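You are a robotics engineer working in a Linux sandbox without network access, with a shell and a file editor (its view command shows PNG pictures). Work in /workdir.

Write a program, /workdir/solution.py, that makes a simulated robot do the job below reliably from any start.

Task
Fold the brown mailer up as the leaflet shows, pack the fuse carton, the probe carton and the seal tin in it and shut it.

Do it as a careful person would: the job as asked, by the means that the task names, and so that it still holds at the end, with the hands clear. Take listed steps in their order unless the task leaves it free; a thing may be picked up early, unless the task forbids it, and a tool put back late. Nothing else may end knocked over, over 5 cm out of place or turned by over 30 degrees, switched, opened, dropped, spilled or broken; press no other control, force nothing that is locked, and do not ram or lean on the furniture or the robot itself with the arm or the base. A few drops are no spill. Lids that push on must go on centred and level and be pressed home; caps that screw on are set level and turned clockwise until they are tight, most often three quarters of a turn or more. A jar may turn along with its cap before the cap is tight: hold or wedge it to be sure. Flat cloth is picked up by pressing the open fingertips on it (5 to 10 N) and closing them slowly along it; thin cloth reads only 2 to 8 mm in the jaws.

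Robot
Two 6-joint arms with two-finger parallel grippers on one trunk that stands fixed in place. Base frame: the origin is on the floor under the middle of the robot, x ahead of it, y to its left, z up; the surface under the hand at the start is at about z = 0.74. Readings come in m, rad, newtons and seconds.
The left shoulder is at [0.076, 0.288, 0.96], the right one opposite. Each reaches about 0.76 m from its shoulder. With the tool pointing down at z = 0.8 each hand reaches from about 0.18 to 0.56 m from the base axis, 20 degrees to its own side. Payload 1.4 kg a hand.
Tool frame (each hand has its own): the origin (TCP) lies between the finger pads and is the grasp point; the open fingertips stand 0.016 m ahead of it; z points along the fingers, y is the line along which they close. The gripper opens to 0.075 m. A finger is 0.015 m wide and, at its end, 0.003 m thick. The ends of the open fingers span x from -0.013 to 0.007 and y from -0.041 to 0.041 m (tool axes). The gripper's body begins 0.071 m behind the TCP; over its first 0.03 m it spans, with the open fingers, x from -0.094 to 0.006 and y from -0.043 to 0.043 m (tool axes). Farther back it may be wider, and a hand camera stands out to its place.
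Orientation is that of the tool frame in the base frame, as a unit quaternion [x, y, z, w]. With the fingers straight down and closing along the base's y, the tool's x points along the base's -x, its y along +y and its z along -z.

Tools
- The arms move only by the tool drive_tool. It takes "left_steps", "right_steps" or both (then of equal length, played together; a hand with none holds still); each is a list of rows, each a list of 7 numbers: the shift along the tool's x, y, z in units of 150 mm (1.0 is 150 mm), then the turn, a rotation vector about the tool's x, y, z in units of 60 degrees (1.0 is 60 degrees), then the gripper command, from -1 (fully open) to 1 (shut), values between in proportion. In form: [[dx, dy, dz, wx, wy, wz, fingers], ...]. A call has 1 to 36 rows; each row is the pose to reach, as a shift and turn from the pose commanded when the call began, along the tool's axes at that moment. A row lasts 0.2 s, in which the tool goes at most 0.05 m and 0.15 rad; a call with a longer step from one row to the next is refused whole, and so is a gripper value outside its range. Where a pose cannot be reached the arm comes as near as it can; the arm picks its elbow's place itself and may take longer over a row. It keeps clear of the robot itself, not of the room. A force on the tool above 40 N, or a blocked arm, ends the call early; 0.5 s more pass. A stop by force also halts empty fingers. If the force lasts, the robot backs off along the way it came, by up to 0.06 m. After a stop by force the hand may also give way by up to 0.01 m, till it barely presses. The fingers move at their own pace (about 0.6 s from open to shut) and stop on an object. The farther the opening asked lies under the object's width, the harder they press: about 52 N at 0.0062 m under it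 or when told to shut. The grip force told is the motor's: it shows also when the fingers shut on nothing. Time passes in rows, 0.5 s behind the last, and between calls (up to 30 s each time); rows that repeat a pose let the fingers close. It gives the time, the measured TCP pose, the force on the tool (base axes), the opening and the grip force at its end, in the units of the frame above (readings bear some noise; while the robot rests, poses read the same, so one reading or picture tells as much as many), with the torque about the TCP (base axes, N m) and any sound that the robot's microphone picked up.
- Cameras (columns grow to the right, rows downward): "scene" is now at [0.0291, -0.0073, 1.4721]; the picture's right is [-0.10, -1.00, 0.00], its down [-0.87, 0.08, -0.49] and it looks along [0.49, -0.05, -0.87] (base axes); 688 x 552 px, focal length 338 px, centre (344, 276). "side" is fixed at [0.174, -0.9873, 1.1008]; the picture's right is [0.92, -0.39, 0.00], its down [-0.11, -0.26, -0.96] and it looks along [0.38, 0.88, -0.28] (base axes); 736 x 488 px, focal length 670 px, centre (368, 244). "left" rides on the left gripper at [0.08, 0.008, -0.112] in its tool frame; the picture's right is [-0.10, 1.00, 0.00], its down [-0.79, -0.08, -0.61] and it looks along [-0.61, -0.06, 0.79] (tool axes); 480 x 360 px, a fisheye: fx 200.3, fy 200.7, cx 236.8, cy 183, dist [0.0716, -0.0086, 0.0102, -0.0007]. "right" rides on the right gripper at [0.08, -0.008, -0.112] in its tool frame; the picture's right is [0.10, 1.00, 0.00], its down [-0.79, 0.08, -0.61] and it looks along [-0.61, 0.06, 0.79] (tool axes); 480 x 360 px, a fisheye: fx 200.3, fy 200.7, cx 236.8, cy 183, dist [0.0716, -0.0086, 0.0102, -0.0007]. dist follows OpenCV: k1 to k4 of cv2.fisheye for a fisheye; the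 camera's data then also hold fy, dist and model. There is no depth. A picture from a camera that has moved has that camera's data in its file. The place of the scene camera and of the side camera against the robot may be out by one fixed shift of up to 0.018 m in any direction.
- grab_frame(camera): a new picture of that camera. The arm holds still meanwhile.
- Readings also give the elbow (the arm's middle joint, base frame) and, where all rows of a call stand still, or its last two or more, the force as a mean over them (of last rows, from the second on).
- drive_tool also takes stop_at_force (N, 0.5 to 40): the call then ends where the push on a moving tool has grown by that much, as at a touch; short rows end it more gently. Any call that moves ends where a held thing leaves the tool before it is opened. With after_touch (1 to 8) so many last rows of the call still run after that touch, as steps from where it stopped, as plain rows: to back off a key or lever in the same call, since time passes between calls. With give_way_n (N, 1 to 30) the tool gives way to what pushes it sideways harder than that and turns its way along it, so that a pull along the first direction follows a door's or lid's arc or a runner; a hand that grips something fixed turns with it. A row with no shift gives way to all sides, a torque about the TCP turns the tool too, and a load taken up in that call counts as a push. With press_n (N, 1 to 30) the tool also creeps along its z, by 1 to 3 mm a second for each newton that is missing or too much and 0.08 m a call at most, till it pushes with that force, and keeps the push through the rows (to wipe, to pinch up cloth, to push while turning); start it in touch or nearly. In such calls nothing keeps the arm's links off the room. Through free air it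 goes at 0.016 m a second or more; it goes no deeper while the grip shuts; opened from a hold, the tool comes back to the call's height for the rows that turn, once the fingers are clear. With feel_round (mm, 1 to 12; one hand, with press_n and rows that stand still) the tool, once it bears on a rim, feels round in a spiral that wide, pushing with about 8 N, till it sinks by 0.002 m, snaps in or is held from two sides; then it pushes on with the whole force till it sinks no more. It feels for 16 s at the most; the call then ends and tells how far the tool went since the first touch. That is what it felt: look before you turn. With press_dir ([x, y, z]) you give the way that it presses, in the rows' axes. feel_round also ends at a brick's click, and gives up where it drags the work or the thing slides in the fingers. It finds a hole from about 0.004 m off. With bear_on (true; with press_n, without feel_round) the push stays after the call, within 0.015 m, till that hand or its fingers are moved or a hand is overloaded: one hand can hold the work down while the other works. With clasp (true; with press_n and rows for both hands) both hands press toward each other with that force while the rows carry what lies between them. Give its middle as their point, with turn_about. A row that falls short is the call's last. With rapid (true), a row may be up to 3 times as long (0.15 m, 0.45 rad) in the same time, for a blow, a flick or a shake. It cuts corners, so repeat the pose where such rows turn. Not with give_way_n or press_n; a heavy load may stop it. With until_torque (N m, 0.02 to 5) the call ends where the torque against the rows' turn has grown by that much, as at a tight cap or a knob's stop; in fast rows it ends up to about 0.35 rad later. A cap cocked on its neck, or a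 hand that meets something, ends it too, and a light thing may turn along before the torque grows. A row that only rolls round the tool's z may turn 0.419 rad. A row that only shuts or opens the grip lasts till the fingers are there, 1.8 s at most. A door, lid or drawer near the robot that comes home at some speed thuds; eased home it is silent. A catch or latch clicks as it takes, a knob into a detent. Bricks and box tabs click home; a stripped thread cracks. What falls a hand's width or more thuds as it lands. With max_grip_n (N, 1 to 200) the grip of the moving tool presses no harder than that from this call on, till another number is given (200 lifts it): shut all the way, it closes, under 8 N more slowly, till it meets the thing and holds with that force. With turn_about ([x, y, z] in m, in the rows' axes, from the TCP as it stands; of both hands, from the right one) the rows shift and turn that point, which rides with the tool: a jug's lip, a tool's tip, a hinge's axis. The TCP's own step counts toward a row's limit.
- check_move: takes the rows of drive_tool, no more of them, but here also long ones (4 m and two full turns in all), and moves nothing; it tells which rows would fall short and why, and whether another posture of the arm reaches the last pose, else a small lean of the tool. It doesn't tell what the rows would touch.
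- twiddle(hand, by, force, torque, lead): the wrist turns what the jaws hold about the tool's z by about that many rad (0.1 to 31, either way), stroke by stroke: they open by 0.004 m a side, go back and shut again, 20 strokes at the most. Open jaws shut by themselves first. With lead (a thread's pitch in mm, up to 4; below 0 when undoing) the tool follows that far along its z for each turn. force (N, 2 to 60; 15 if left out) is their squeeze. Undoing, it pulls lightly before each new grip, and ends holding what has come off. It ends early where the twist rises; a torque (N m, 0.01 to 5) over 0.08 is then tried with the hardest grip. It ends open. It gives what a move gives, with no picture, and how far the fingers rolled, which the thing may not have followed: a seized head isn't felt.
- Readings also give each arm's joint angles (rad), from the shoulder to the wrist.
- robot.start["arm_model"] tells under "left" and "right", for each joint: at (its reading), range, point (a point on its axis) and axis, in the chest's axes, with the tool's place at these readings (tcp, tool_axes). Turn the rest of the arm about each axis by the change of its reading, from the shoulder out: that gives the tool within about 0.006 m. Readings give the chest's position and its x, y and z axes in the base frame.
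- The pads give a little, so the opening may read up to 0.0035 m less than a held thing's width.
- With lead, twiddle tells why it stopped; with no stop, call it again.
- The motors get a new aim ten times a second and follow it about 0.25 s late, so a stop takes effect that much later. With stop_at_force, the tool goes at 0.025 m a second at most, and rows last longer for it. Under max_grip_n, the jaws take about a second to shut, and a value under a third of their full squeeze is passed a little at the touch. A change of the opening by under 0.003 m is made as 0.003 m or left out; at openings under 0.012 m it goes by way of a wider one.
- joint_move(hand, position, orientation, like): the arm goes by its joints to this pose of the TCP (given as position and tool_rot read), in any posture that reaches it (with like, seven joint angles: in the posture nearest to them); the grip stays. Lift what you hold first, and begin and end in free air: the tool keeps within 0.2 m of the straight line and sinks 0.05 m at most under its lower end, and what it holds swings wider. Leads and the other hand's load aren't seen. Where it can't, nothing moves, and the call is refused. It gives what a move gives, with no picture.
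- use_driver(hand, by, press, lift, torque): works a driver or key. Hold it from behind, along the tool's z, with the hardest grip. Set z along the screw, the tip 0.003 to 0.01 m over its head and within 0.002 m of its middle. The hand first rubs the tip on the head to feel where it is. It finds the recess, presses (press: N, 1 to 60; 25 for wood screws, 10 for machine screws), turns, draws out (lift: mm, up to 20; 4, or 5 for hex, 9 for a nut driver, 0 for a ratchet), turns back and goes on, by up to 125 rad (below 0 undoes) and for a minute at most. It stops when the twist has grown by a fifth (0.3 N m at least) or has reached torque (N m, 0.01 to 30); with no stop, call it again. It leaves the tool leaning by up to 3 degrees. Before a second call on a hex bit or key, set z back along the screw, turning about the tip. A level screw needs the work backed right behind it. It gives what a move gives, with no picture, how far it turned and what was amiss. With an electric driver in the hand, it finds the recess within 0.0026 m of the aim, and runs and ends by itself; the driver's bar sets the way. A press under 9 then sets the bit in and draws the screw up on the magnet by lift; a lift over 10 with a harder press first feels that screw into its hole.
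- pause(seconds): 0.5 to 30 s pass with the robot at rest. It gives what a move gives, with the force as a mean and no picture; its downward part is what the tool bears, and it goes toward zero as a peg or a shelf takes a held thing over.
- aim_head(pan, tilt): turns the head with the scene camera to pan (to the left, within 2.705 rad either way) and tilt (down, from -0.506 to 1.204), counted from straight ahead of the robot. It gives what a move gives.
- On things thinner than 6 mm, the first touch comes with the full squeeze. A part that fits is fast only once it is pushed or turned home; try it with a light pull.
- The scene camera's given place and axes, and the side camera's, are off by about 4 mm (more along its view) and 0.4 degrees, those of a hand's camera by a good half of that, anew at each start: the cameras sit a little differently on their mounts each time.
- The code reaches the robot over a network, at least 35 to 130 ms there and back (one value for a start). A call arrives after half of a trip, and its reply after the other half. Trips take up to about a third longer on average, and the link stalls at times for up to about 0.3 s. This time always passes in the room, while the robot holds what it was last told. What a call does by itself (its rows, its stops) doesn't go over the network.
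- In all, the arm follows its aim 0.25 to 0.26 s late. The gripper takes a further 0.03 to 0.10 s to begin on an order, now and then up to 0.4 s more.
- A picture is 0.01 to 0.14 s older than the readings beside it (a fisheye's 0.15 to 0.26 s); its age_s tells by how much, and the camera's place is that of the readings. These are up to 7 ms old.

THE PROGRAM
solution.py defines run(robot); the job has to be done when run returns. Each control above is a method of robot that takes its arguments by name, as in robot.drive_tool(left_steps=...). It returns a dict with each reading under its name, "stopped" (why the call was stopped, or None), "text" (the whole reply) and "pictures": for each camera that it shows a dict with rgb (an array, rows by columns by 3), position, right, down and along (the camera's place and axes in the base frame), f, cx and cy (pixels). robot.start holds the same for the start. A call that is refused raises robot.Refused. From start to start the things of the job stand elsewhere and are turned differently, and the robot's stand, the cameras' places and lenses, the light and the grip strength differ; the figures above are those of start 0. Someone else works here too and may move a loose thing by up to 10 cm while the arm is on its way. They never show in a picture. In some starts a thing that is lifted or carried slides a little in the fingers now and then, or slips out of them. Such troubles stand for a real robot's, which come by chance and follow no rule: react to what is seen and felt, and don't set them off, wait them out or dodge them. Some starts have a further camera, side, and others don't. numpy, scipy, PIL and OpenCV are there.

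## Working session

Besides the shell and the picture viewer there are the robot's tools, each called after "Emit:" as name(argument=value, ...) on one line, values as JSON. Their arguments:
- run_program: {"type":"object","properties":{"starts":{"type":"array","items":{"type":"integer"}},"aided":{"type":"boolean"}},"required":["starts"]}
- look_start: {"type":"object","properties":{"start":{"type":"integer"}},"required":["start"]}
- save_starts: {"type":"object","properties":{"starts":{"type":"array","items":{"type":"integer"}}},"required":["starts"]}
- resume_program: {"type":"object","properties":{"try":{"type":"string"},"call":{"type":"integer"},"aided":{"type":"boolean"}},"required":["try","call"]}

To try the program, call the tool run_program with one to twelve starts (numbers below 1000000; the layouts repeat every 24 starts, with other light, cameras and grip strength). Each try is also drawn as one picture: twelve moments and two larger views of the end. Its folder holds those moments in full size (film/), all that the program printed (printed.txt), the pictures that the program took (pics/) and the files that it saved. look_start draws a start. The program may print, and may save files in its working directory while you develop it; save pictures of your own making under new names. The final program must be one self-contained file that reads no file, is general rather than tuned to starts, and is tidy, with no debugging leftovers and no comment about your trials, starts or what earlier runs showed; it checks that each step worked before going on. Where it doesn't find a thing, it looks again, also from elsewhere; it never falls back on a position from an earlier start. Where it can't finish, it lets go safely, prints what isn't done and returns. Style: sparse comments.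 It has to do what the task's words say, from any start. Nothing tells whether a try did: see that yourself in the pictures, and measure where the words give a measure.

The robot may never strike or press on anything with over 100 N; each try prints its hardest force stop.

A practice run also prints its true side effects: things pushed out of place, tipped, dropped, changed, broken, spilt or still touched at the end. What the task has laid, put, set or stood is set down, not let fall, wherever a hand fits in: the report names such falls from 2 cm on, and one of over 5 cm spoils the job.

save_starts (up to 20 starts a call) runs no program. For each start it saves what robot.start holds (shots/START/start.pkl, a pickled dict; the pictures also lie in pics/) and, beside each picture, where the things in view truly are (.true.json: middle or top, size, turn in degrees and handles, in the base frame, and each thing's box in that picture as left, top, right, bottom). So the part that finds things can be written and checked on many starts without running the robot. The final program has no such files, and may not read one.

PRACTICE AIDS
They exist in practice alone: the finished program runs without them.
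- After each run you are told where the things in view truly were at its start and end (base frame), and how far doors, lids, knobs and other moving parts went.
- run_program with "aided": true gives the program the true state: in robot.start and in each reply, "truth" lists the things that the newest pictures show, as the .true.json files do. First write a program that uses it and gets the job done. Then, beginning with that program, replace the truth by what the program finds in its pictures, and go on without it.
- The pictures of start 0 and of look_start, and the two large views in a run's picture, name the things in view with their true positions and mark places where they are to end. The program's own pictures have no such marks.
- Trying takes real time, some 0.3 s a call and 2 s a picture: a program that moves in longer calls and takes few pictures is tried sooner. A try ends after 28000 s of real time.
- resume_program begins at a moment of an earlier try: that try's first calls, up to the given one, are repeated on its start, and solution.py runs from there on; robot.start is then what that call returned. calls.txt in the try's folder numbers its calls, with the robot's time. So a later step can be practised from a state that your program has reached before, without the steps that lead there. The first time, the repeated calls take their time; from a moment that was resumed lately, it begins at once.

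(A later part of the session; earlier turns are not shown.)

Emit:
run_program(starts=[188,178,171,182,177,185,168,170,176,179,184,187])

```text
start 188: the program ran to its end; ended at 123 s after 58 calls; force stops 0; side effects: none; picture: runs/071_start188/film.png
truly, at the start (base frame, m): brown mailer middle [0.504, 0.062, 0.741], turned 139.0 degrees; fuse carton middle [0.356, 0.361, 0.748], turned -115.0 degrees; brown mailer inside top [0.501, 0.059, 0.743], turned 139.0 degrees; probe carton middle [0.655, 0.267, 0.75], turned -76.0 degrees; seal tin middle [0.575, -0.431, 0.748], turned 88.0 degrees; brown mailer tuck flap middle [0.32, -0.149, 0.741], turned to -0.0 degrees (shut 90.0, open 0.0); brown mailer right wall top middle [0.376, 0.173, 0.741], turned to 0.0 degrees (shut 90.0, open 0.0); brown mailer right inner wall middle [0.348, 0.197, 0.741], turned to 0.0 degrees (shut 90.0, open 0.0); brown mailer right outer wall middle [0.404, 0.149, 0.741], turned to 0.0 degrees (shut 90.0, open 0.0); brown mailer lid middle [0.38, -0.081, 0.741], turned to -0.0 degrees (shut 90.0, open 0.0); brown mailer right back ear middle [0.35, 0.071, 0.741], turned to 0.0 degrees (shut 90.0, open 0.0); brown mailer right lid wing middle [0.294, -0.008, 0.741], turned to 0.0 degrees (shut 90.0, open 0.0); brown mailer right front ear middle [0.473, 0.213, 0.741], turned to -0.0 degrees (shut 90.0, open 0.0); brown mailer left lid wing middle [0.464, -0.155, 0.741], turned to 0.0 degrees (shut 90.0, open 0.0); brown mailer back wall middle [0.441, -0.01, 0.741], turned to -0.0 degrees (shut 90.0, open 0.0); brown mailer front wall middle [0.567, 0.133, 0.741], turned to 0.0 degrees (shut 90.0, open 0.0)
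truly, at the end (base frame, m): brown mailer middle [0.504, 0.062, 0.741], turned 139.0 degrees; fuse carton middle [0.356, 0.361, 0.748], turned -115.0 degrees; brown mailer inside top [0.501, 0.059, 0.743], turned 139.0 degrees; probe carton middle [0.655, 0.267, 0.75], turned -76.0 degrees; seal tin middle [0.575, -0.431, 0.748], turned 88.0 degrees; brown mailer right inner wall middle [0.348, 0.197, 0.741], turned to 0.0 degrees (shut 90.0, open 0.0); brown mailer right wall top middle [0.376, 0.173, 0.741], turned to 0.0 degrees (shut 90.0, open 0.0)
truly, parts that move: brown mailer tuck flap turns from 90 (shut) to 0 (open) degrees: -0 at the start, -0 to -0 on the way, -0 at the end; brown mailer right wall top turns from 90 (shut) to 0 (open) degrees: 0 at the start, 0 to 0 on the way, 0 at the end; brown mailer right inner wall turns from 90 (shut) to 0 (open) degrees: 0 at the start, 0 to 0 on the way, 0 at the end; brown mailer right outer wall turns from 90 (shut) to 0 (open) degrees: 0 at the start, 0 to 0 on the way, 0 at the end; brown mailer lid turns from 90 (shut) to 0 (open) degrees: -0 at the start, -0 to -0 on the way, -0 at the end; brown mailer right back ear turns from 90 (shut) to 0 (open) degrees: 0 at the start, 0 to 0 on the way, 0 at the end; brown mailer right lid wing turns from 90 (shut) to 0 (open) degrees: 0 at the start, 0 to 0 on the way, 0 at the end; brown mailer right front ear turns from 90 (shut) to 0 (open) degrees: -0 at the start, -0 to -0 on the way, -0 at the end
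Stopped: the fuse carton is nowhere to be seen. Not done: finding the things, making room, placing the blank, calibrating, the back wall, turning the mailer, the front wall, the right ears, the left ears, the right side, the left side, packing, shutting the lid.

start 178: the program ran to its end; ended at 1434 s after 649 calls; force stops 1, the hardest at 41 N; side effects: none; picture: runs/071_start178/film.png
truly, at the start (base frame, m): brown mailer middle [0.389, 0.022, 0.741], turned -112.0 degrees; fuse carton middle [0.289, 0.376, 0.748], turned 46.0 degrees; brown mailer inside top [0.393, 0.021, 0.743], turned -112.0 degrees; probe carton middle [0.585, 0.377, 0.75], turned 176.0 degrees; seal tin middle [0.393, -0.28, 0.748], turned -73.0 degrees; brown mailer right front ear middle [0.256, -0.057, 0.741], turned to -0.0 degrees (shut 90.0, open 0.0); brown mailer right outer wall middle [0.34, -0.101, 0.741], turned to 0.0 degrees (shut 90.0, open 0.0); brown mailer right wall top middle [0.326, -0.136, 0.741], turned to 0.0 degrees (shut 90.0, open 0.0); brown mailer front wall middle [0.3, 0.057, 0.741], turned to 0.0 degrees (shut 90.0, open 0.0); brown mailer right inner wall middle [0.313, -0.17, 0.741], turned to 0.0 degrees (shut 90.0, open 0.0); brown mailer right back ear middle [0.431, -0.127, 0.741], turned to 0.0 degrees (shut 90.0, open 0.0); brown mailer left front ear middle [0.347, 0.171, 0.741], turned to -0.0 degrees (shut 90.0, open 0.0); brown mailer back wall middle [0.478, -0.013, 0.741], turned to -0.0 degrees (shut 90.0, open 0.0); brown mailer left wall top middle [0.452, 0.18, 0.741], turned to 0.0 degrees (shut 90.0, open 0.0); brown mailer left inner wall middle [0.465, 0.214, 0.741], turned to 0.0 degrees (shut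 90.0, open 0.0); brown mailer left outer wall middle [0.438, 0.145, 0.741], turned to 0.0 degrees (shut 90.0, open 0.0)
truly, at the end (base frame, m): brown mailer middle [0.38, 0.003, 0.741], turned -91.0 degrees; fuse carton middle [0.383, 0.052, 0.751], turned -6.0 degrees; brown mailer inside top [0.384, 0.003, 0.743], turned -91.0 degrees; probe carton middle [0.38, 0.003, 0.753], turned -179.0 degrees; seal tin middle [0.4, -0.042, 0.751], turned -45.0 degrees
truly, parts that move: brown mailer right front ear turns from 90 (shut) to 0 (open) degrees: -0 at the start, -13.3 to 143 on the way, 89.5 at the end; brown mailer right outer wall turns from 90 (shut) to 0 (open) degrees: 0 at the start, 0 to 91.7 on the way, 89.6 at the end; brown mailer right wall top turns from 90 (shut) to 0 (open) degrees: 0 at the start, 0 to 89.8 on the way, 87.5 at the end; brown mailer front wall turns from 90 (shut) to 0 (open) degrees: 0 at the start, 0 to 141.3 on the way, 89.6 at the end; brown mailer right inner wall turns from 90 (shut) to 0 (open) degrees: 0 at the start, 0 to 122.8 on the way, 91.9 at the end; brown mailer right back ear turns from 90 (shut) to 0 (open) degrees: 0 at the start, -4.5 to 140.5 on the way, 89.6 at the end; brown mailer left front ear turns from 90 (shut) to 0 (open) degrees: -0 at the start, -13.3 to 147.3 on the way, 89.5 at the end; brown mailer back wall turns from 90 (shut) to 0 (open) degrees: -0 at the start, -0 to 136.9 on the way, 90.8 at the end
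Trying to pack the fuse carton: the fuse carton is not in the jaws.
The mailer is folded, packed and shut.

start 171: the program ran to its end; ended at 1364 s after 632 calls; force stops 0; side effects: none; picture: runs/071_start171/film.png
truly, at the start (base frame, m): brown mailer middle [0.464, 0.001, 0.741], turned -130.0 degrees; fuse carton middle [0.451, 0.272, 0.748], turned 155.0 degrees; brown mailer inside top [0.467, -0.001, 0.743], turned -130.0 degrees; probe carton middle [0.626, 0.303, 0.75], turned 82.0 degrees; seal tin middle [0.497, -0.43, 0.748], turned 77.0 degrees; brown mailer right front ear middle [0.313, -0.033, 0.741], turned to -0.0 degrees (shut 90.0, open 0.0); brown mailer right inner wall middle [0.332, -0.158, 0.741], turned to 0.0 degrees (shut 90.0, open 0.0); brown mailer right wall top middle [0.355, -0.13, 0.741], turned to 0.0 degrees (shut 90.0, open 0.0); brown mailer right outer wall middle [0.379, -0.101, 0.741], turned to 0.0 degrees (shut 90.0, open 0.0); brown mailer front wall middle [0.39, 0.062, 0.741], turned to 0.0 degrees (shut 90.0, open 0.0); brown mailer right back ear middle [0.458, -0.153, 0.741], turned to 0.0 degrees (shut 90.0, open 0.0); brown mailer back wall middle [0.537, -0.06, 0.741], turned to -0.0 degrees (shut 90.0, open 0.0); brown mailer right lid wing middle [0.538, -0.207, 0.741], turned to 0.0 degrees (shut 90.0, open 0.0); brown mailer left front ear middle [0.469, 0.156, 0.741], turned to -0.0 degrees (shut 90.0, open 0.0); brown mailer left outer wall middle [0.548, 0.103, 0.741], turned to 0.0 degrees (shut 90.0, open 0.0); brown mailer lid middle [0.61, -0.12, 0.741], turned to -0.0 degrees (shut 90.0, open 0.0)
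truly, at the end (base frame, m): brown mailer middle [0.386, 0.011, 0.741], turned -89.0 degrees; fuse carton middle [0.385, 0.054, 0.751], turned 179.0 degrees; brown mailer inside top [0.39, 0.011, 0.743], turned -89.0 degrees; probe carton middle [0.388, 0.008, 0.753], turned 3.0 degrees; seal tin middle [0.41, -0.036, 0.751], turned 167.0 degrees
truly, parts that move: brown mailer right front ear turns from 90 (shut) to 0 (open) degrees: -0 at the start, -1.3 to 140.4 on the way, 89.5 at the end; brown mailer right inner wall turns from 90 (shut) to 0 (open) degrees: 0 at the start, 0 to 123.4 on the way, 91.3 at the end; brown mailer right wall top turns from 90 (shut) to 0 (open) degrees: 0 at the start, 0 to 90.2 on the way, 88.1 at the end; brown mailer right outer wall turns from 90 (shut) to 0 (open) degrees: 0 at the start, 0 to 91.1 on the way, 89.6 at the end; brown mailer front wall turns from 90 (shut) to 0 (open) degrees: 0 at the start, 0 to 136.5 on the way, 89.3 at the end; brown mailer right back ear turns from 90 (shut) to 0 (open) degrees: 0 at the start, -5.1 to 138.6 on the way, 89.6 at the end; brown mailer back wall turns from 90 (shut) to 0 (open) degrees: -0 at the start, -0 to 137.3 on the way, 91.1 at the end; brown mailer right lid wing turns from 90 (shut) to 0 (open) degrees: 0 at the start, 0 to 160.9 on the way, 94.8 at the end
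The mailer is folded, packed and shut.

start 182: the program ran to its end; ended at 1356 s after 644 calls; force stops 0; side effects: none; picture: runs/071_start182/film.png
truly, at the start (base frame, m): brown mailer middle [0.51, 0.025, 0.741], turned 178.0 degrees; fuse carton middle [0.505, 0.334, 0.748], turned -112.0 degrees; brown mailer inside top [0.51, 0.021, 0.743], turned 178.0 degrees; probe carton middle [0.366, 0.347, 0.75], turned -9.0 degrees; seal tin middle [0.377, -0.382, 0.748], turned -16.0 degrees; brown mailer right back ear middle [0.385, -0.066, 0.741], turned to 0.0 degrees (shut 90.0, open 0.0); brown mailer right lid wing middle [0.392, -0.162, 0.741], turned to 0.0 degrees (shut 90.0, open 0.0); brown mailer right inner wall middle [0.303, 0.03, 0.741], turned to 0.0 degrees (shut 90.0, open 0.0); brown mailer right wall top middle [0.34, 0.029, 0.741], turned to 0.0 degrees (shut 90.0, open 0.0); brown mailer right outer wall middle [0.378, 0.028, 0.741], turned to 0.0 degrees (shut 90.0, open 0.0); brown mailer back wall middle [0.507, -0.071, 0.741], turned to -0.0 degrees (shut 90.0, open 0.0); brown mailer lid middle [0.505, -0.165, 0.741], turned to -0.0 degrees (shut 90.0, open 0.0); brown mailer tuck flap middle [0.502, -0.255, 0.741], turned to -0.0 degrees (shut 90.0, open 0.0); brown mailer right front ear middle [0.39, 0.122, 0.741], turned to -0.0 degrees (shut 90.0, open 0.0); brown mailer front wall middle [0.513, 0.12, 0.741], turned to 0.0 degrees (shut 90.0, open 0.0); brown mailer left lid wing middle [0.617, -0.168, 0.741], turned to 0.0 degrees (shut 90.0, open 0.0)
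truly, at the end (base frame, m): brown mailer middle [0.402, 0.007, 0.741], turned -91.0 degrees; fuse carton middle [0.402, 0.053, 0.751], turned 178.0 degrees; brown mailer inside top [0.406, 0.007, 0.743], turned -91.0 degrees; probe carton middle [0.403, 0.007, 0.753], turned 1.0 degrees; seal tin middle [0.421, -0.039, 0.751], turned 51.0 degrees
truly, parts that move: brown mailer right back ear turns from 90 (shut) to 0 (open) degrees: 0 at the start, -6.5 to 141.1 on the way, 89.6 at the end; brown mailer right lid wing turns from 90 (shut) to 0 (open) degrees: 0 at the start, 0 to 160.7 on the way, 95.6 at the end; brown mailer right inner wall turns from 90 (shut) to 0 (open) degrees: 0 at the start, 0 to 122.8 on the way, 88.1 at the end; brown mailer right wall top turns from 90 (shut) to 0 (open) degrees: 0 at the start, 0 to 92.7 on the way, 91.3 at the end; brown mailer right outer wall turns from 90 (shut) to 0 (open) degrees: 0 at the start, 0 to 91.2 on the way, 89.6 at the end; brown mailer back wall turns from 90 (shut) to 0 (open) degrees: -0 at the start, -0 to 138.1 on the way, 90.7 at the end; brown mailer lid turns from 90 (shut) to 0 (open) degrees: -0 at the start, -6.3 to 91.5 on the way, 91.5 at the end; brown mailer tuck flap turns from 90 (shut) to 0 (open) degrees: -0 at the start, -0 to 108.5 on the way, 88.1 at the end
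The mailer is folded, packed and shut.

start 177: the program ran to its end; ended at 1509 s after 697 calls; force stops 0; side effects: none; picture: runs/071_start177/film.png
truly, at the start (base frame, m): brown mailer middle [0.401, 0.232, 0.741], turned -126.0 degrees; fuse carton middle [0.446, 0.515, 0.748], turned 44.0 degrees; brown mailer inside top [0.404, 0.229, 0.743], turned -126.0 degrees; probe carton middle [0.246, 0.407, 0.75], turned 86.0 degrees; seal tin middle [0.457, -0.159, 0.748], turned -41.0 degrees; brown mailer right inner wall middle [0.28, 0.064, 0.741], turned to 0.0 degrees (shut 90.0, open 0.0); brown mailer right wall top middle [0.301, 0.094, 0.741], turned to 0.0 degrees (shut 90.0, open 0.0); brown mailer right outer wall middle [0.323, 0.124, 0.741], turned to 0.0 degrees (shut 90.0, open 0.0); brown mailer right back ear middle [0.405, 0.077, 0.741], turned to 0.0 degrees (shut 90.0, open 0.0); brown mailer right front ear middle [0.253, 0.188, 0.741], turned to -0.0 degrees (shut 90.0, open 0.0); brown mailer front wall middle [0.324, 0.288, 0.741], turned to 0.0 degrees (shut 90.0, open 0.0); brown mailer right lid wing middle [0.489, 0.029, 0.741], turned to 0.0 degrees (shut 90.0, open 0.0); brown mailer back wall middle [0.478, 0.175, 0.741], turned to -0.0 degrees (shut 90.0, open 0.0); brown mailer left front ear middle [0.397, 0.386, 0.741], turned to -0.0 degrees (shut 90.0, open 0.0); brown mailer left outer wall middle [0.479, 0.339, 0.741], turned to 0.0 degrees (shut 90.0, open 0.0); brown mailer lid middle [0.554, 0.12, 0.741], turned to -0.0 degrees (shut 90.0, open 0.0)
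truly, at the end (base frame, m): brown mailer middle [0.4, 0.012, 0.741], turned -91.0 degrees; fuse carton middle [0.402, 0.058, 0.751], turned -4.0 degrees; brown mailer inside top [0.404, 0.012, 0.743], turned -91.0 degrees; probe carton middle [0.405, 0.013, 0.753], turned 3.0 degrees; seal tin middle [0.421, -0.032, 0.751], turned 27.0 degrees
truly, parts that move: brown mailer right inner wall turns from 90 (shut) to 0 (open) degrees: 0 at the start, 0 to 122.4 on the way, 91.6 at the end; brown mailer right wall top turns from 90 (shut) to 0 (open) degrees: 0 at the start, 0 to 89.6 on the way, 87.8 at the end; brown mailer right outer wall turns from 90 (shut) to 0 (open) degrees: 0 at the start, 0 to 92.5 on the way, 89.6 at the end; brown mailer right back ear turns from 90 (shut) to 0 (open) degrees: 0 at the start, -6.1 to 141.3 on the way, 89.6 at the end; brown mailer right front ear turns from 90 (shut) to 0 (open) degrees: -0 at the start, -4.9 to 148.2 on the way, 89.5 at the end; brown mailer front wall turns from 90 (shut) to 0 (open) degrees: 0 at the start, 0 to 137.2 on the way, 89.3 at the end; brown mailer right lid wing turns from 90 (shut) to 0 (open) degrees: 0 at the start, 0 to 158.8 on the way, 94.5 at the end; brown mailer back wall turns from 90 (shut) to 0 (open) degrees: -0 at the start, -0 to 137.9 on the way, 91 at the end
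The mailer is folded, packed and shut.

start 185: the program ran to its end; ended at 1535 s after 699 calls; force stops 0; side effects: none; picture: runs/071_start185/film.png
truly, at the start (base frame, m): brown mailer middle [0.452, 0.217, 0.741], turned -37.0 degrees; fuse carton middle [0.317, 0.481, 0.748], turned -105.0 degrees; brown mailer inside top [0.454, 0.221, 0.743], turned -37.0 degrees; probe carton middle [0.538, 0.551, 0.75], turned 40.0 degrees; seal tin middle [0.442, -0.254, 0.748], turned -171.0 degrees; brown mailer left inner wall middle [0.286, 0.341, 0.741], turned to 0.0 degrees (shut 90.0, open 0.0); brown mailer left back ear middle [0.41, 0.366, 0.741], turned to 0.0 degrees (shut 90.0, open 0.0); brown mailer left wall top middle [0.316, 0.319, 0.741], turned to 0.0 degrees (shut 90.0, open 0.0); brown mailer left outer wall middle [0.346, 0.297, 0.741], turned to 0.0 degrees (shut 90.0, open 0.0); brown mailer left lid wing middle [0.475, 0.437, 0.741], turned to 0.0 degrees (shut 90.0, open 0.0); brown mailer front wall middle [0.395, 0.141, 0.741], turned to 0.0 degrees (shut 90.0, open 0.0); brown mailer left front ear middle [0.297, 0.215, 0.741], turned to -0.0 degrees (shut 90.0, open 0.0); brown mailer right front ear middle [0.494, 0.069, 0.741], turned to -0.0 degrees (shut 90.0, open 0.0); brown mailer back wall middle [0.509, 0.294, 0.741], turned to -0.0 degrees (shut 90.0, open 0.0); brown mailer lid middle [0.565, 0.369, 0.741], turned to -0.0 degrees (shut 90.0, open 0.0); brown mailer tuck flap middle [0.619, 0.442, 0.741], turned to -0.0 degrees (shut 90.0, open 0.0)
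truly, at the end (base frame, m): brown mailer middle [0.378, 0.008, 0.741], turned -90.0 degrees; fuse carton middle [0.38, 0.052, 0.751], turned 178.0 degrees; brown mailer inside top [0.382, 0.008, 0.743], turned -90.0 degrees; probe carton middle [0.383, 0.01, 0.753], turned 3.0 degrees; seal tin middle [0.402, -0.036, 0.751], turned -100.0 degrees
truly, parts that move: brown mailer left inner wall turns from 90 (shut) to 0 (open) degrees: 0 at the start, 0 to 100.1 on the way, 88.6 at the end; brown mailer left back ear turns from 90 (shut) to 0 (open) degrees: 0 at the start, -1.2 to 143.4 on the way, 89.6 at the end; brown mailer left wall top turns from 90 (shut) to 0 (open) degrees: 0 at the start, -0.1 to 98.1 on the way, 90.8 at the end; brown mailer left outer wall turns from 90 (shut) to 0 (open) degrees: 0 at the start, 0 to 90.4 on the way, 89.6 at the end; brown mailer left lid wing turns from 90 (shut) to 0 (open) degrees: 0 at the start, 0 to 164.1 on the way, 97.6 at the end; brown mailer front wall turns from 90 (shut) to 0 (open) degrees: 0 at the start, 0 to 139.5 on the way, 89.3 at the end; brown mailer left front ear turns from 90 (shut) to 0 (open) degrees: -0 at the start, -9.4 to 143.3 on the way, 89.5 at the end; brown mailer right front ear turns from 90 (shut) to 0 (open) degrees: -0 at the start, -8.4 to 145.4 on the way, 89.5 at the end
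Trying to pack the fuse carton: the fuse carton is not in the jaws.
The mailer is folded, packed and shut.

start 168: the program ran to its end; ended at 1401 s after 659 calls; force stops 0; side effects: none; picture: runs/071_start168/film.png
truly, at the start (base frame, m): brown mailer middle [0.439, -0.097, 0.741], turned 163.0 degrees; fuse carton middle [0.487, 0.327, 0.748], turned -27.0 degrees; brown mailer inside top [0.438, -0.1, 0.743], turned 163.0 degrees; probe carton middle [0.5, 0.203, 0.75], turned 37.0 degrees; seal tin middle [0.513, -0.433, 0.748], turned 132.0 degrees; brown mailer back wall middle [0.411, -0.188, 0.741], turned to -0.0 degrees (shut 90.0, open 0.0); brown mailer lid middle [0.385, -0.278, 0.741], turned to -0.0 degrees (shut 90.0, open 0.0); brown mailer right back ear middle [0.294, -0.152, 0.741], turned to 0.0 degrees (shut 90.0, open 0.0); brown mailer right lid wing middle [0.277, -0.246, 0.741], turned to 0.0 degrees (shut 90.0, open 0.0); brown mailer right front ear middle [0.348, 0.029, 0.741], turned to -0.0 degrees (shut 90.0, open 0.0); brown mailer left back ear middle [0.529, -0.222, 0.741], turned to 0.0 degrees (shut 90.0, open 0.0); brown mailer left lid wing middle [0.492, -0.311, 0.741], turned to 0.0 degrees (shut 90.0, open 0.0); brown mailer tuck flap middle [0.359, -0.365, 0.741], turned to -0.0 degrees (shut 90.0, open 0.0); brown mailer right outer wall middle [0.312, -0.059, 0.741], turned to 0.0 degrees (shut 90.0, open 0.0); brown mailer right wall top middle [0.276, -0.048, 0.741], turned to 0.0 degrees (shut 90.0, open 0.0); brown mailer left outer wall middle [0.566, -0.135, 0.741], turned to 0.0 degrees (shut 90.0, open 0.0)
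truly, at the end (base frame, m): brown mailer middle [0.381, 0.0, 0.741], turned -92.0 degrees; fuse carton middle [0.383, 0.049, 0.751], turned -3.0 degrees; brown mailer inside top [0.385, 0.0, 0.743], turned -92.0 degrees; probe carton middle [0.38, -0.002, 0.753], turned -2.0 degrees; seal tin middle [0.4, -0.048, 0.751], turned -171.0 degrees
truly, parts that move: brown mailer back wall turns from 90 (shut) to 0 (open) degrees: -0 at the start, -0 to 139 on the way, 90.8 at the end; brown mailer lid turns from 90 (shut) to 0 (open) degrees: -0 at the start, -6.5 to 91.4 on the way, 91.4 at the end; brown mailer right back ear turns from 90 (shut) to 0 (open) degrees: 0 at the start, -1.1 to 142.8 on the way, 89.6 at the end; brown mailer right lid wing turns from 90 (shut) to 0 (open) degrees: 0 at the start, 0 to 158.8 on the way, 94.4 at the end; brown mailer right front ear turns from 90 (shut) to 0 (open) degrees: -0 at the start, -9.1 to 145.7 on the way, 89.5 at the end; brown mailer left back ear turns from 90 (shut) to 0 (open) degrees: 0 at the start, -8.3 to 143.2 on the way, 89.6 at the end; brown mailer left lid wing turns from 90 (shut) to 0 (open) degrees: 0 at the start, -0.4 to 163.4 on the way, 97.3 at the end; brown mailer tuck flap turns from 90 (shut) to 0 (open) degrees: -0 at the start, -0 to 115 on the way, 88.2 at the end
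The mailer is folded, packed and shut.

start 170: the program ran to its end; ended at 1447 s after 676 calls; force stops 3, the hardest at 42 N; side effects: none; picture: runs/071_start170/film.png
truly, at the start (base frame, m): brown mailer middle [0.345, 0.052, 0.741], turned -113.0 degrees; fuse carton middle [0.29, 0.382, 0.748], turned 177.0 degrees; brown mailer inside top [0.348, 0.051, 0.743], turned -113.0 degrees; probe carton middle [0.638, 0.242, 0.75], turned 138.0 degrees; seal tin middle [0.507, -0.222, 0.748], turned 138.0 degrees; brown mailer left inner wall middle [0.427, 0.242, 0.741], turned to 0.0 degrees (shut 90.0, open 0.0); brown mailer left wall top middle [0.412, 0.208, 0.741], turned to 0.0 degrees (shut 90.0, open 0.0); brown mailer left front ear middle [0.307, 0.202, 0.741], turned to -0.0 degrees (shut 90.0, open 0.0); brown mailer left outer wall middle [0.398, 0.174, 0.741], turned to 0.0 degrees (shut 90.0, open 0.0); brown mailer right outer wall middle [0.292, -0.069, 0.741], turned to 0.0 degrees (shut 90.0, open 0.0); brown mailer right wall top middle [0.277, -0.104, 0.741], turned to 0.0 degrees (shut 90.0, open 0.0); brown mailer right front ear middle [0.21, -0.023, 0.741], turned to -0.0 degrees (shut 90.0, open 0.0); brown mailer right inner wall middle [0.262, -0.137, 0.741], turned to 0.0 degrees (shut 90.0, open 0.0); brown mailer right back ear middle [0.382, -0.098, 0.741], turned to 0.0 degrees (shut 90.0, open 0.0); brown mailer front wall middle [0.257, 0.09, 0.741], turned to 0.0 degrees (shut 90.0, open 0.0); brown mailer left back ear middle [0.48, 0.127, 0.741], turned to 0.0 degrees (shut 90.0, open 0.0)
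truly, at the end (base frame, m): brown mailer middle [0.396, 0.001, 0.741], turned -93.0 degrees; fuse carton middle [0.401, 0.047, 0.751], turned 169.0 degrees; brown mailer inside top [0.4, 0.0, 0.743], turned -93.0 degrees; probe carton middle [0.396, -0.003, 0.753], turned 176.0 degrees; seal tin middle [0.415, -0.053, 0.751], turned -159.0 degrees
truly, parts that move: brown mailer left inner wall turns from 90 (shut) to 0 (open) degrees: 0 at the start, 0 to 107.1 on the way, 89.4 at the end; brown mailer left wall top turns from 90 (shut) to 0 (open) degrees: 0 at the start, 0 to 98.1 on the way, 90 at the end; brown mailer left front ear turns from 90 (shut) to 0 (open) degrees: -0 at the start, -6.9 to 140.3 on the way, 89.5 at the end; brown mailer left outer wall turns from 90 (shut) to 0 (open) degrees: 0 at the start, 0 to 90.4 on the way, 89.6 at the end; brown mailer right outer wall turns from 90 (shut) to 0 (open) degrees: 0 at the start, 0 to 90.6 on the way, 89.6 at the end; brown mailer right wall top turns from 90 (shut) to 0 (open) degrees: 0 at the start, 0 to 90.1 on the way, 88.4 at the end; brown mailer right front ear turns from 90 (shut) to 0 (open) degrees: -0 at the start, -4.4 to 143.3 on the way, 89.5 at the end; brown mailer right inner wall turns from 90 (shut) to 0 (open) degrees: 0 at the start, 0 to 115.6 on the way, 91 at the end
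The mailer is folded, packed and shut.

start 176: the program ran to its end; ended at 1451 s after 668 calls; force stops 0; side effects: none; picture: runs/071_start176/film.png
truly, at the start (base frame, m): brown mailer middle [0.282, -0.017, 0.741], turned -88.0 degrees; fuse carton middle [0.285, 0.321, 0.748], turned 32.0 degrees; brown mailer inside top [0.286, -0.017, 0.743], turned -88.0 degrees; probe carton middle [0.457, 0.304, 0.75], turned 3.0 degrees; seal tin middle [0.26, -0.413, 0.748], turned 148.0 degrees; brown mailer right back ear middle [0.381, -0.136, 0.741], turned to 0.0 degrees (shut 90.0, open 0.0); brown mailer right outer wall middle [0.287, -0.149, 0.741], turned to 0.0 degrees (shut 90.0, open 0.0); brown mailer right wall top middle [0.288, -0.186, 0.741], turned to 0.0 degrees (shut 90.0, open 0.0); brown mailer right inner wall middle [0.29, -0.223, 0.741], turned to 0.0 degrees (shut 90.0, open 0.0); brown mailer right lid wing middle [0.476, -0.122, 0.741], turned to 0.0 degrees (shut 90.0, open 0.0); brown mailer left outer wall middle [0.277, 0.116, 0.741], turned to 0.0 degrees (shut 90.0, open 0.0); brown mailer left wall top middle [0.276, 0.153, 0.741], turned to 0.0 degrees (shut 90.0, open 0.0); brown mailer left inner wall middle [0.274, 0.19, 0.741], turned to 0.0 degrees (shut 90.0, open 0.0); brown mailer back wall middle [0.378, -0.013, 0.741], turned to -0.0 degrees (shut 90.0, open 0.0); brown mailer left back ear middle [0.371, 0.109, 0.741], turned to 0.0 degrees (shut 90.0, open 0.0); brown mailer right front ear middle [0.193, -0.143, 0.741], turned to -0.0 degrees (shut 90.0, open 0.0)
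truly, at the end (base frame, m): brown mailer middle [0.375, 0.01, 0.741], turned -90.0 degrees; fuse carton middle [0.376, 0.058, 0.751], turned -4.0 degrees; brown mailer inside top [0.379, 0.01, 0.743], turned -90.0 degrees; probe carton middle [0.378, 0.008, 0.753], turned 0.0 degrees; seal tin middle [0.397, -0.038, 0.751], turned -160.0 degrees
truly, parts that move: brown mailer right back ear turns from 90 (shut) to 0 (open) degrees: 0 at the start, -10.6 to 139.6 on the way, 89.6 at the end; brown mailer right outer wall turns from 90 (shut) to 0 (open) degrees: 0 at the start, 0 to 91.3 on the way, 89.6 at the end; brown mailer right wall top turns from 90 (shut) to 0 (open) degrees: 0 at the start, 0 to 90.5 on the way, 88.1 at the end; brown mailer right inner wall turns from 90 (shut) to 0 (open) degrees: 0 at the start, 0 to 118.3 on the way, 91.3 at the end; brown mailer right lid wing turns from 90 (shut) to 0 (open) degrees: 0 at the start, -0.6 to 166.2 on the way, 98.8 at the end; brown mailer left outer wall turns from 90 (shut) to 0 (open) degrees: 0 at the start, 0 to 90.4 on the way, 89.6 at the end; brown mailer left wall top turns from 90 (shut) to 0 (open) degrees: 0 at the start, -0.1 to 98.1 on the way, 91.6 at the end; brown mailer left inner wall turns from 90 (shut) to 0 (open) degrees: 0 at the start, 0 to 105.9 on the way, 87.8 at the end
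Trying to fold the front wall: the right hand has no room.
The mailer is folded, packed and shut.

start 179: the program ran to its end; ended at 1433 s after 662 calls; force stops 0; side effects: none; picture: runs/071_start179/film.png
truly, at the start (base frame, m): brown mailer middle [0.398, -0.08, 0.741], turned -75.0 degrees; fuse carton middle [0.554, 0.248, 0.748], turned 60.0 degrees; brown mailer inside top [0.402, -0.079, 0.743], turned -75.0 degrees; probe carton middle [0.395, 0.305, 0.75], turned -78.0 degrees; seal tin middle [0.338, -0.312, 0.748], turned -7.0 degrees; brown mailer front wall middle [0.306, -0.105, 0.741], turned to 0.0 degrees (shut 90.0, open 0.0); brown mailer left inner wall middle [0.343, 0.12, 0.741], turned to 0.0 degrees (shut 90.0, open 0.0); brown mailer left wall top middle [0.353, 0.084, 0.741], turned to 0.0 degrees (shut 90.0, open 0.0); brown mailer left outer wall middle [0.363, 0.048, 0.741], turned to 0.0 degrees (shut 90.0, open 0.0); brown mailer left front ear middle [0.275, 0.013, 0.741], turned to -0.0 degrees (shut 90.0, open 0.0); brown mailer right front ear middle [0.34, -0.223, 0.741], turned to -0.0 degrees (shut 90.0, open 0.0); brown mailer right outer wall middle [0.433, -0.207, 0.741], turned to 0.0 degrees (shut 90.0, open 0.0); brown mailer left back ear middle [0.456, 0.064, 0.741], turned to 0.0 degrees (shut 90.0, open 0.0); brown mailer right wall top middle [0.443, -0.243, 0.741], turned to 0.0 degrees (shut 90.0, open 0.0); brown mailer back wall middle [0.49, -0.054, 0.741], turned to -0.0 degrees (shut 90.0, open 0.0); brown mailer right inner wall middle [0.453, -0.279, 0.741], turned to 0.0 degrees (shut 90.0, open 0.0)
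truly, at the end (base frame, m): brown mailer middle [0.377, 0.011, 0.741], turned -90.0 degrees; fuse carton middle [0.38, 0.06, 0.751], turned -4.0 degrees; brown mailer inside top [0.381, 0.011, 0.743], turned -90.0 degrees; probe carton middle [0.38, 0.011, 0.753], turned -180.0 degrees; seal tin middle [0.397, -0.036, 0.751], turned -39.0 degrees
truly, parts that move: brown mailer front wall turns from 90 (shut) to 0 (open) degrees: 0 at the start, 0 to 138.5 on the way, 89.3 at the end; brown mailer left inner wall turns from 90 (shut) to 0 (open) degrees: 0 at the start, 0 to 102.1 on the way, 89.5 at the end; brown mailer left wall top turns from 90 (shut) to 0 (open) degrees: 0 at the start, -0.1 to 98.1 on the way, 89.9 at the end; brown mailer left outer wall turns from 90 (shut) to 0 (open) degrees: 0 at the start, 0 to 90.4 on the way, 89.6 at the end; brown mailer left front ear turns from 90 (shut) to 0 (open) degrees: -0 at the start, -7.4 to 141.6 on the way, 89.5 at the end; brown mailer right front ear turns from 90 (shut) to 0 (open) degrees: -0 at the start, -7.4 to 143.5 on the way, 89.5 at the end; brown mailer right outer wall turns from 90 (shut) to 0 (open) degrees: 0 at the start, 0 to 91.8 on the way, 89.6 at the end; brown mailer left back ear turns from 90 (shut) to 0 (open) degrees: 0 at the start, -1.1 to 141.2 on the way, 89.6 at the end
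The mailer is folded, packed and shut.

start 184: the program ran to its end; ended at 1426 s after 653 calls; force stops 0; side effects: none; picture: runs/071_start184/film.png
truly, at the start (base frame, m): brown mailer middle [0.573, 0.111, 0.741], turned 76.0 degrees; fuse carton middle [0.421, 0.519, 0.748], turned 156.0 degrees; brown mailer inside top [0.569, 0.112, 0.743], turned 76.0 degrees; probe carton middle [0.295, 0.364, 0.75], turned -131.0 degrees; seal tin middle [0.283, -0.132, 0.748], turned -11.0 degrees; brown mailer left lid wing middle [0.362, 0.046, 0.741], turned to 0.0 degrees (shut 90.0, open 0.0); brown mailer left back ear middle [0.453, 0.014, 0.741], turned to 0.0 degrees (shut 90.0, open 0.0); brown mailer tuck flap middle [0.301, 0.177, 0.741], turned to -0.0 degrees (shut 90.0, open 0.0); brown mailer lid middle [0.389, 0.155, 0.741], turned to -0.0 degrees (shut 90.0, open 0.0); brown mailer right lid wing middle [0.415, 0.265, 0.741], turned to 0.0 degrees (shut 90.0, open 0.0); brown mailer back wall middle [0.48, 0.133, 0.741], turned to -0.0 degrees (shut 90.0, open 0.0); brown mailer left wall top middle [0.533, -0.054, 0.741], turned to 0.0 degrees (shut 90.0, open 0.0); brown mailer left inner wall middle [0.524, -0.09, 0.741], turned to 0.0 degrees (shut 90.0, open 0.0); brown mailer left outer wall middle [0.542, -0.018, 0.741], turned to 0.0 degrees (shut 90.0, open 0.0); brown mailer right back ear middle [0.51, 0.252, 0.741], turned to 0.0 degrees (shut 90.0, open 0.0); brown mailer left front ear middle [0.636, -0.031, 0.741], turned to -0.0 degrees (shut 90.0, open 0.0)
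truly, at the end (base frame, m): brown mailer middle [0.38, 0.013, 0.741], turned -89.0 degrees; fuse carton middle [0.378, 0.061, 0.751], turned 178.0 degrees; brown mailer inside top [0.384, 0.014, 0.743], turned -89.0 degrees; probe carton middle [0.381, 0.012, 0.753], turned -178.0 degrees; seal tin middle [0.401, -0.034, 0.751], turned -66.0 degrees
truly, parts that move: brown mailer left lid wing turns from 90 (shut) to 0 (open) degrees: 0 at the start, 0 to 159.2 on the way, 94.8 at the end; brown mailer left back ear turns from 90 (shut) to 0 (open) degrees: 0 at the start, -1.2 to 142.8 on the way, 89.6 at the end; brown mailer tuck flap turns from 90 (shut) to 0 (open) degrees: -0 at the start, -0 to 114.9 on the way, 88.2 at the end; brown mailer lid turns from 90 (shut) to 0 (open) degrees: -0 at the start, -6.9 to 91.4 on the way, 91.4 at the end; brown mailer right lid wing turns from 90 (shut) to 0 (open) degrees: 0 at the start, 0 to 158.1 on the way, 94 at the end; brown mailer back wall turns from 90 (shut) to 0 (open) degrees: -0 at the start, -0 to 136.7 on the way, 90.8 at the end; brown mailer left wall top turns from 90 (shut) to 0 (open) degrees: 0 at the start, -0.1 to 98 on the way, 91.1 at the end; brown mailer left inner wall turns from 90 (shut) to 0 (open) degrees: 0 at the start, 0 to 107.6 on the way, 88.3 at the end
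The mailer is folded, packed and shut.

start 187: the program ran to its end; ended at 1554 s after 699 calls; force stops 0; side effects: none; picture: runs/071_start187/film.png
truly, at the start (base frame, m): brown mailer middle [0.278, 0.003, 0.741], turned -75.0 degrees; fuse carton middle [0.453, 0.321, 0.748], turned -14.0 degrees; brown mailer inside top [0.282, 0.004, 0.743], turned -75.0 degrees; probe carton middle [0.348, 0.258, 0.75], turned -158.0 degrees; seal tin middle [0.326, -0.331, 0.748], turned 102.0 degrees; brown mailer left back ear middle [0.338, 0.146, 0.741], turned to 0.0 degrees (shut 90.0, open 0.0); brown mailer front wall middle [0.186, -0.021, 0.741], turned to 0.0 degrees (shut 90.0, open 0.0); brown mailer right outer wall middle [0.312, -0.125, 0.741], turned to 0.0 degrees (shut 90.0, open 0.0); brown mailer right front ear middle [0.218, -0.139, 0.741], turned to -0.0 degrees (shut 90.0, open 0.0); brown mailer left wall top middle [0.235, 0.168, 0.741], turned to 0.0 degrees (shut 90.0, open 0.0); brown mailer left inner wall middle [0.226, 0.203, 0.741], turned to 0.0 degrees (shut 90.0, open 0.0); brown mailer left lid wing middle [0.433, 0.16, 0.741], turned to 0.0 degrees (shut 90.0, open 0.0); brown mailer left outer wall middle [0.245, 0.132, 0.741], turned to 0.0 degrees (shut 90.0, open 0.0); brown mailer right wall top middle [0.321, -0.161, 0.741], turned to 0.0 degrees (shut 90.0, open 0.0); brown mailer back wall middle [0.371, 0.028, 0.741], turned to -0.0 degrees (shut 90.0, open 0.0); brown mailer right back ear middle [0.4, -0.091, 0.741], turned to 0.0 degrees (shut 90.0, open 0.0)
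truly, at the end (base frame, m): brown mailer middle [0.383, 0.006, 0.741], turned -90.0 degrees; fuse carton middle [0.389, 0.053, 0.751], turned -5.0 degrees; brown mailer inside top [0.387, 0.006, 0.743], turned -90.0 degrees; probe carton middle [0.385, 0.004, 0.753], turned -178.0 degrees; seal tin middle [0.406, -0.042, 0.751], turned 107.0 degrees
truly, parts that move: brown mailer left back ear turns from 90 (shut) to 0 (open) degrees: 0 at the start, -1.1 to 141.5 on the way, 89.6 at the end; brown mailer front wall turns from 90 (shut) to 0 (open) degrees: 0 at the start, 0 to 139.7 on the way, 89.3 at the end; brown mailer right outer wall turns from 90 (shut) to 0 (open) degrees: 0 at the start, 0 to 91.9 on the way, 89.6 at the end; brown mailer right front ear turns from 90 (shut) to 0 (open) degrees: -0 at the start, -8.7 to 142.7 on the way, 89.5 at the end; brown mailer left wall top turns from 90 (shut) to 0 (open) degrees: 0 at the start, -0.1 to 98.1 on the way, 90.9 at the end; brown mailer left inner wall turns from 90 (shut) to 0 (open) degrees: 0 at the start, 0 to 105.8 on the way, 88.5 at the end; brown mailer left lid wing turns from 90 (shut) to 0 (open) degrees: 0 at the start, 0 to 161.7 on the way, 96.2 at the end; brown mailer left outer wall turns from 90 (shut) to 0 (open) degrees: 0 at the start, 0 to 90.4 on the way, 89.6 at the end
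Trying to set the seal tin aside: the seal tin is not in the jaws.
The mailer is folded, packed and shut.
```

```bash
cd /workdir/dev; cp /workdir/solution.py final_071.py; rm -rf src_071; cp -r src src_071; cd /workdir/runs/071_start188; ls; ls pics | head -80; cat printed.txt; cat /workdir/dev/src/e_find.py
```

```text
calls.txt
film
film.png
pics
printed.txt
solution.py
000_left.json
000_left.png
000_right.json
000_right.png
000_scene.json
000_scene.png
000_side.json
000_side.png
005_scene.json
005_scene.png
006_scene.json
006_scene.png
010_scene.json
010_scene.png
011_left.json
011_left.png
012_right.json
012_right.png
017_scene.json
017_scene.png
018_left.json
018_left.png
019_right.json
019_right.png
023_scene.json
023_scene.png
024_left.json
024_left.png
025_right.json
025_right.png
029_scene.json
029_scene.png
030_left.json
030_left.png
031_right.json
031_right.png
036_scene.json
036_scene.png
037_left.json
037_left.png
038_right.json
038_right.png
043_scene.json
043_scene.png
044_left.json
044_left.png
045_right.json
045_right.png
050_scene.json
050_scene.png
051_scene.json
051_scene.png
052_scene.json
052_scene.png
054_left.json
054_left.png
058_right.json
058_right.png
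062_left.json
062_left.png
066_right.json
066_right.png
070_left.json
070_left.png
074_right.json
074_right.png
Stopped: the fuse carton is nowhere to be seen. Not done: finding the things, making room, placing the blank, calibrating, the back wall, turning the mailer, the front wall, the right ears, the left ears, the right side, the left side, packing, shutting the lid.


class Plan:
    """The bench seen from above, as a grid of cells on which pictures and outlines can be compared."""

    def __init__(self, step, height=0.0, xs=(60, 1040), ys=(-800, 800)):
        self.step = step
        x, y = np.meshgrid(np.arange(*xs, step), np.arange(*ys, step))
        self.points = np.stack([x, y, np.full(x.shape, BENCH + height)], -1)

    def of(self, pic, image):
        uv = pic.project(self.points)
        return pic.sample(image.astype(np.float32), uv) * pic.in_view(uv)

    def stencil(self, outlines, yaw, radius):
        half = int(radius / self.step)
        mask = np.zeros((2 * half + 1,) * 2, np.uint8)
        for outline in outlines:
            cells = np.array(outline, float)[:, :2] @ rot(EZ, yaw)[:2, :2].T / self.step + half
            cv2.fillPoly(mask, [np.round(cells * 8).astype(np.int32)], 1, shift=3)
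        return mask.astype(np.float32)

    def search(self, layers, yaws, radius, allowed=1.0):
        """The pose at which outlines cover most of their maps; each layer's mean counts toward the score."""
        best = (-np.inf, None)
        for yaw in yaws:
            score = 0.0
            for image, inside, outside in layers:
                stencil = self.stencil(inside, yaw, radius) * (1 - self.stencil(outside, yaw, radius))
                score = score + cv2.filter2D(image, -1, stencil / stencil.sum(), borderType=cv2.BORDER_CONSTANT)
            score = score * allowed
            cell = np.unravel_index(np.argmax(score), score.shape)
            best = max(best, (score[cell], flat_pose(*self.points[cell][:2], yaw)), key=lambda pair: pair[0])
        return best


def rectangle(xs, ys):
    return [(xs[0], ys[0]), (xs[1], ys[0]), (xs[1], ys[1]), (xs[0], ys[1])]


def tones(pic):
    """Which pixels are clearly lighter than the bench, and which of these are white."""
    grey, plan = pic.colour.mean(2), Plan(8.0, 0, (320, 620), (-400, 500))
    bare = plan.of(pic, ~pic.card) > 0.99
    level = np.percentile(plan.of(pic, grey)[bare], 60) if bare.any() else np.median(grey)
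    light = grey > 1.3 * level + 12
    return light, light & (np.abs(pic.warmth) < 0.19)


def find_blank(pics):
    plan = Plan(5.0)
    seen = sum(plan.of(pic, 2.0 * pic.card - 1) for pic in pics).clip(-1, 1)
    panels = [outline for _, _, _, outline in PANELS.values()]
    around = [np.array(outline) + shift for outline in panels for shift in product((-25, 25), repeat=2)]
    score, T = plan.search([(seen, panels, []), (-0.5 * seen, around, panels)], range(0, 360, 5), 360)
    return Mailer(T) if score > 0.5 else None


def find_bench(pic):
    """How near to the robot and how far to its left the bench is seen to reach."""
    light, white = tones(pic)

    def floor_lines(plan, axis):
        floor, bench = (plan.of(pic, mask & ~pic.card).sum(axis) for mask in (white, ~light))
        return plan.points.mean(axis)[(floor > 0.4 * bench) & (floor > 70), axis]

    near = max(floor_lines(Plan(2.0, 0, (150, 380), (-350, 450)), 0), default=179) + 6
    return near, min(floor_lines(Plan(2.0, 0, (near + 30, near + 480), (400, 800)), 1), default=800) - 6


BOARD, BOARD_LEAN = (428.0, 305.0), 31.0


def on_board(points):
    return np.array([(a, b * sind(BOARD_LEAN), b * cosd(BOARD_LEAN)) for a, b in points])


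def find_stand(pic):
    """The pose of the leaflet's stand: origin at the left end of its lower edge, x along that edge."""
    light, white = tones(pic)
    drawings = on_board((a + da, b + db) for a in (75, 215, 355) for b in (45, 130, 215)
                        for da, db in ((0, 0), (-18, 0), (18, 0), (0, -12), (0, 12)))
    gutters = on_board(product((10, 145, 285, 420), range(10, 260, 20)))
    margins = on_board(product(range(20, 420, 25), (6, 295)))
    before = block(range(20, 420, 25), [-10], [0])
    layers = [(cv2.GaussianBlur((2 * mask.astype(np.float32) - 1) * (pic.hidden == 0), (0, 0), 1.5), points)
              for mask, points in ((pic.card, drawings), (white, gutters), (white, margins), (~light, before))]
    best = (-np.inf, vec(720, -150, -95))
    for step, count in ((vec(10, 10, 3), vec(22, 30, 11)), (vec(2.5, 2.5, 1), vec(6, 6, 4))):
        xs, ys, yaws = (middle + s * np.arange(-n, n + 1) for middle, s, n in zip(best[1], step, count))
        places = block(xs, ys, [BENCH])
        for yaw in yaws:
            score = sum(pic.sample(image, pic.project(places[:, None] + points @ rot(EZ, yaw).T)).mean(1)
                        for image, points in layers)
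            best = max(best, (score.max(), vec(*places[score.argmax(), :2], yaw)), key=lambda pair: pair[0])
    return flat_pose(*best[1]) if best[0] > 2 else None


def stand_balls(T):
    board = on_board(product(np.linspace(5, BOARD[0] - 5, 18), np.linspace(0, BOARD[1] - 5, 13))) + (0, 10, 0)
    return balls(apply(T, np.vstack([board, block([5], range(30, 190, 25), [0])])), 17.0)


def stand_piece(T):
    return apply(T, np.vstack([on_board(rectangle((0, BOARD[0]), (0, BOARD[1]))), block((0, BOARD[0]), [190], [0])]))


class Item:
    """One of the things to pack; its frame lies under its middle, with x along its length."""

    def __init__(self, name, size, colour):
        self.name, self.size, self.colour = name, vec(*size), colour
        self.round, self.T, self.misses = size[0] == size[1], None, 0
        self.packed = self.astray = False

    def outline(self, margin=0.0):
        a, b = self.size[:2] / 2 + margin
        return np.array([(a * cosd(t), a * sind(t)) for t in range(0, 360, 15)] if self.round else rectangle((-a, a), (-b, b)))

    def corners(self, T=None):
        return apply(self.T if T is None else T, [(x, y, z) for x, y in self.outline() for z in (0, self.size[2])])

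    def balls(self, T=None):
        radius = self.size[2] / 2
        ring = np.vstack([resample(self.outline(-radius + 1), 8), [(0, 0)]])
        return balls(apply(self.T if T is None else T, np.column_stack([ring, np.full(len(ring), radius)])), radius)

    def mask(self, pic):
        _, g, b = pic.colour.transpose(2, 0, 1)
        if self.colour == "white":
            return cv2.morphologyEx(tones(pic)[1].astype(np.uint8), cv2.MORPH_CLOSE, np.ones((3, 3), np.uint8)) > 0
        own = pic.warmth < -0.42 if self.colour == "blue" else (g + 8 > 1.7 * (b + 8)) & (pic.warmth > 0.7) & (g - b > 56)
        filled = np.zeros(pic.size, np.uint8)
        joined = cv2.morphologyEx(own.astype(np.uint8), cv2.MORPH_CLOSE, np.ones((5, 5), np.uint8))
        for contour in cv2.findContours(joined, cv2.RETR_EXTERNAL, cv2.CHAIN_APPROX_SIMPLE)[0]:
            cv2.fillConvexPoly(filled, cv2.convexHull(contour), 1)
        return filled > 0


def make_items():
    return [Item("fuse carton", (72, 44, 16), "yellow"), Item("probe carton", (85, 36, 20), "white"),
            Item("seal tin", (53, 53, 16), "blue")]


def find_item(pics, item, limits, reach):
    """The pose of an item that lies flat within the bench's limits and within reach of where it was, or None."""
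    plan, masks = Plan(3.0, item.size[2] - 3, *limits), [item.mask(pic) for pic in pics]
    views = sum(plan.of(pic, np.ones(pic.size)) for pic in pics)
    seen = sum(plan.of(pic, mask) for pic, mask in zip(pics, masks)) / np.maximum(views, 1)
    _, blob, sizes, _ = cv2.connectedComponentsWithStats((seen > 0.6).astype(np.uint8))
    seen *= (blob == 0) | (sizes[blob, cv2.CC_STAT_AREA] * plan.step ** 2 < 2.6 * item.size[0] * item.size[1])
    layers = [(1.3 * seen - 0.3 * np.minimum(views, 1), [item.outline()], []),
              (-1.6 * seen, [item.outline(22)], [item.outline(9)])]
    allowed = 1.0 if item.T is None else np.linalg.norm(plan.points - item.T[:3, 3], axis=2) < reach
    score, T = plan.search(layers, [0] if item.round else range(0, 180, 10), 85, allowed)
    if score < 0.36:
        return None
    ways = np.array([(cosd(t), sind(t)) for t in range(0, 360, 10)])

    def extent(pic, T):
        uv = pic.project(item.corners(T))
        return uv[(uv @ ways.T).argmax(0)]

    for reach in (10.0, 6.0, 4.0):
        rows, misses = [np.diag([0.05, 0.05, 0.05])], [np.zeros(3)]
        for pic, mask in zip(pics, masks):
            near = np.zeros(pic.size, np.uint8)
            grown = apply(T, [(x, y, z) for x, y in item.outline(reach) for z in (0, item.size[2])])
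            pic.fill(near, cv2.convexHull(pic.project(grown).astype(np.float32))[:, 0])
            pixels = np.argwhere(mask & (near > 0) & (pic.hidden == 0))[:, ::-1]
            if len(pixels) < 30:
                continue
            ends = extent(pic, T)
            ok = pic.in_view(ends) & pic.in_view(ends + 3 * ways)
            reached = np.sum(ends * ways, axis=1)
            nudges = [flat_pose(T[0, 3] + dx, T[1, 3] + dy, yaw_of(T) + turn) for dx, dy, turn in np.eye(3)]
            J = np.column_stack([np.sum(extent(pic, N) * ways, axis=1) - reached for N in nudges])
            miss = (pixels @ ways.T).max(0) + 0.3 - reached
            weight = ok / (1 + (miss / (0.3 * reach * np.linalg.norm(J[:, :2], axis=1).mean() + 1)) ** 2)
            rows.append(J * weight[:, None])
            misses.append(miss * weight)
        dx, dy, turn = np.linalg.lstsq(np.vstack(rows), np.concatenate(misses), None)[0]
        T = flat_pose(T[0, 3] + dx, T[1, 3] + dy, yaw_of(T) + turn * (not item.round))
    return T
```

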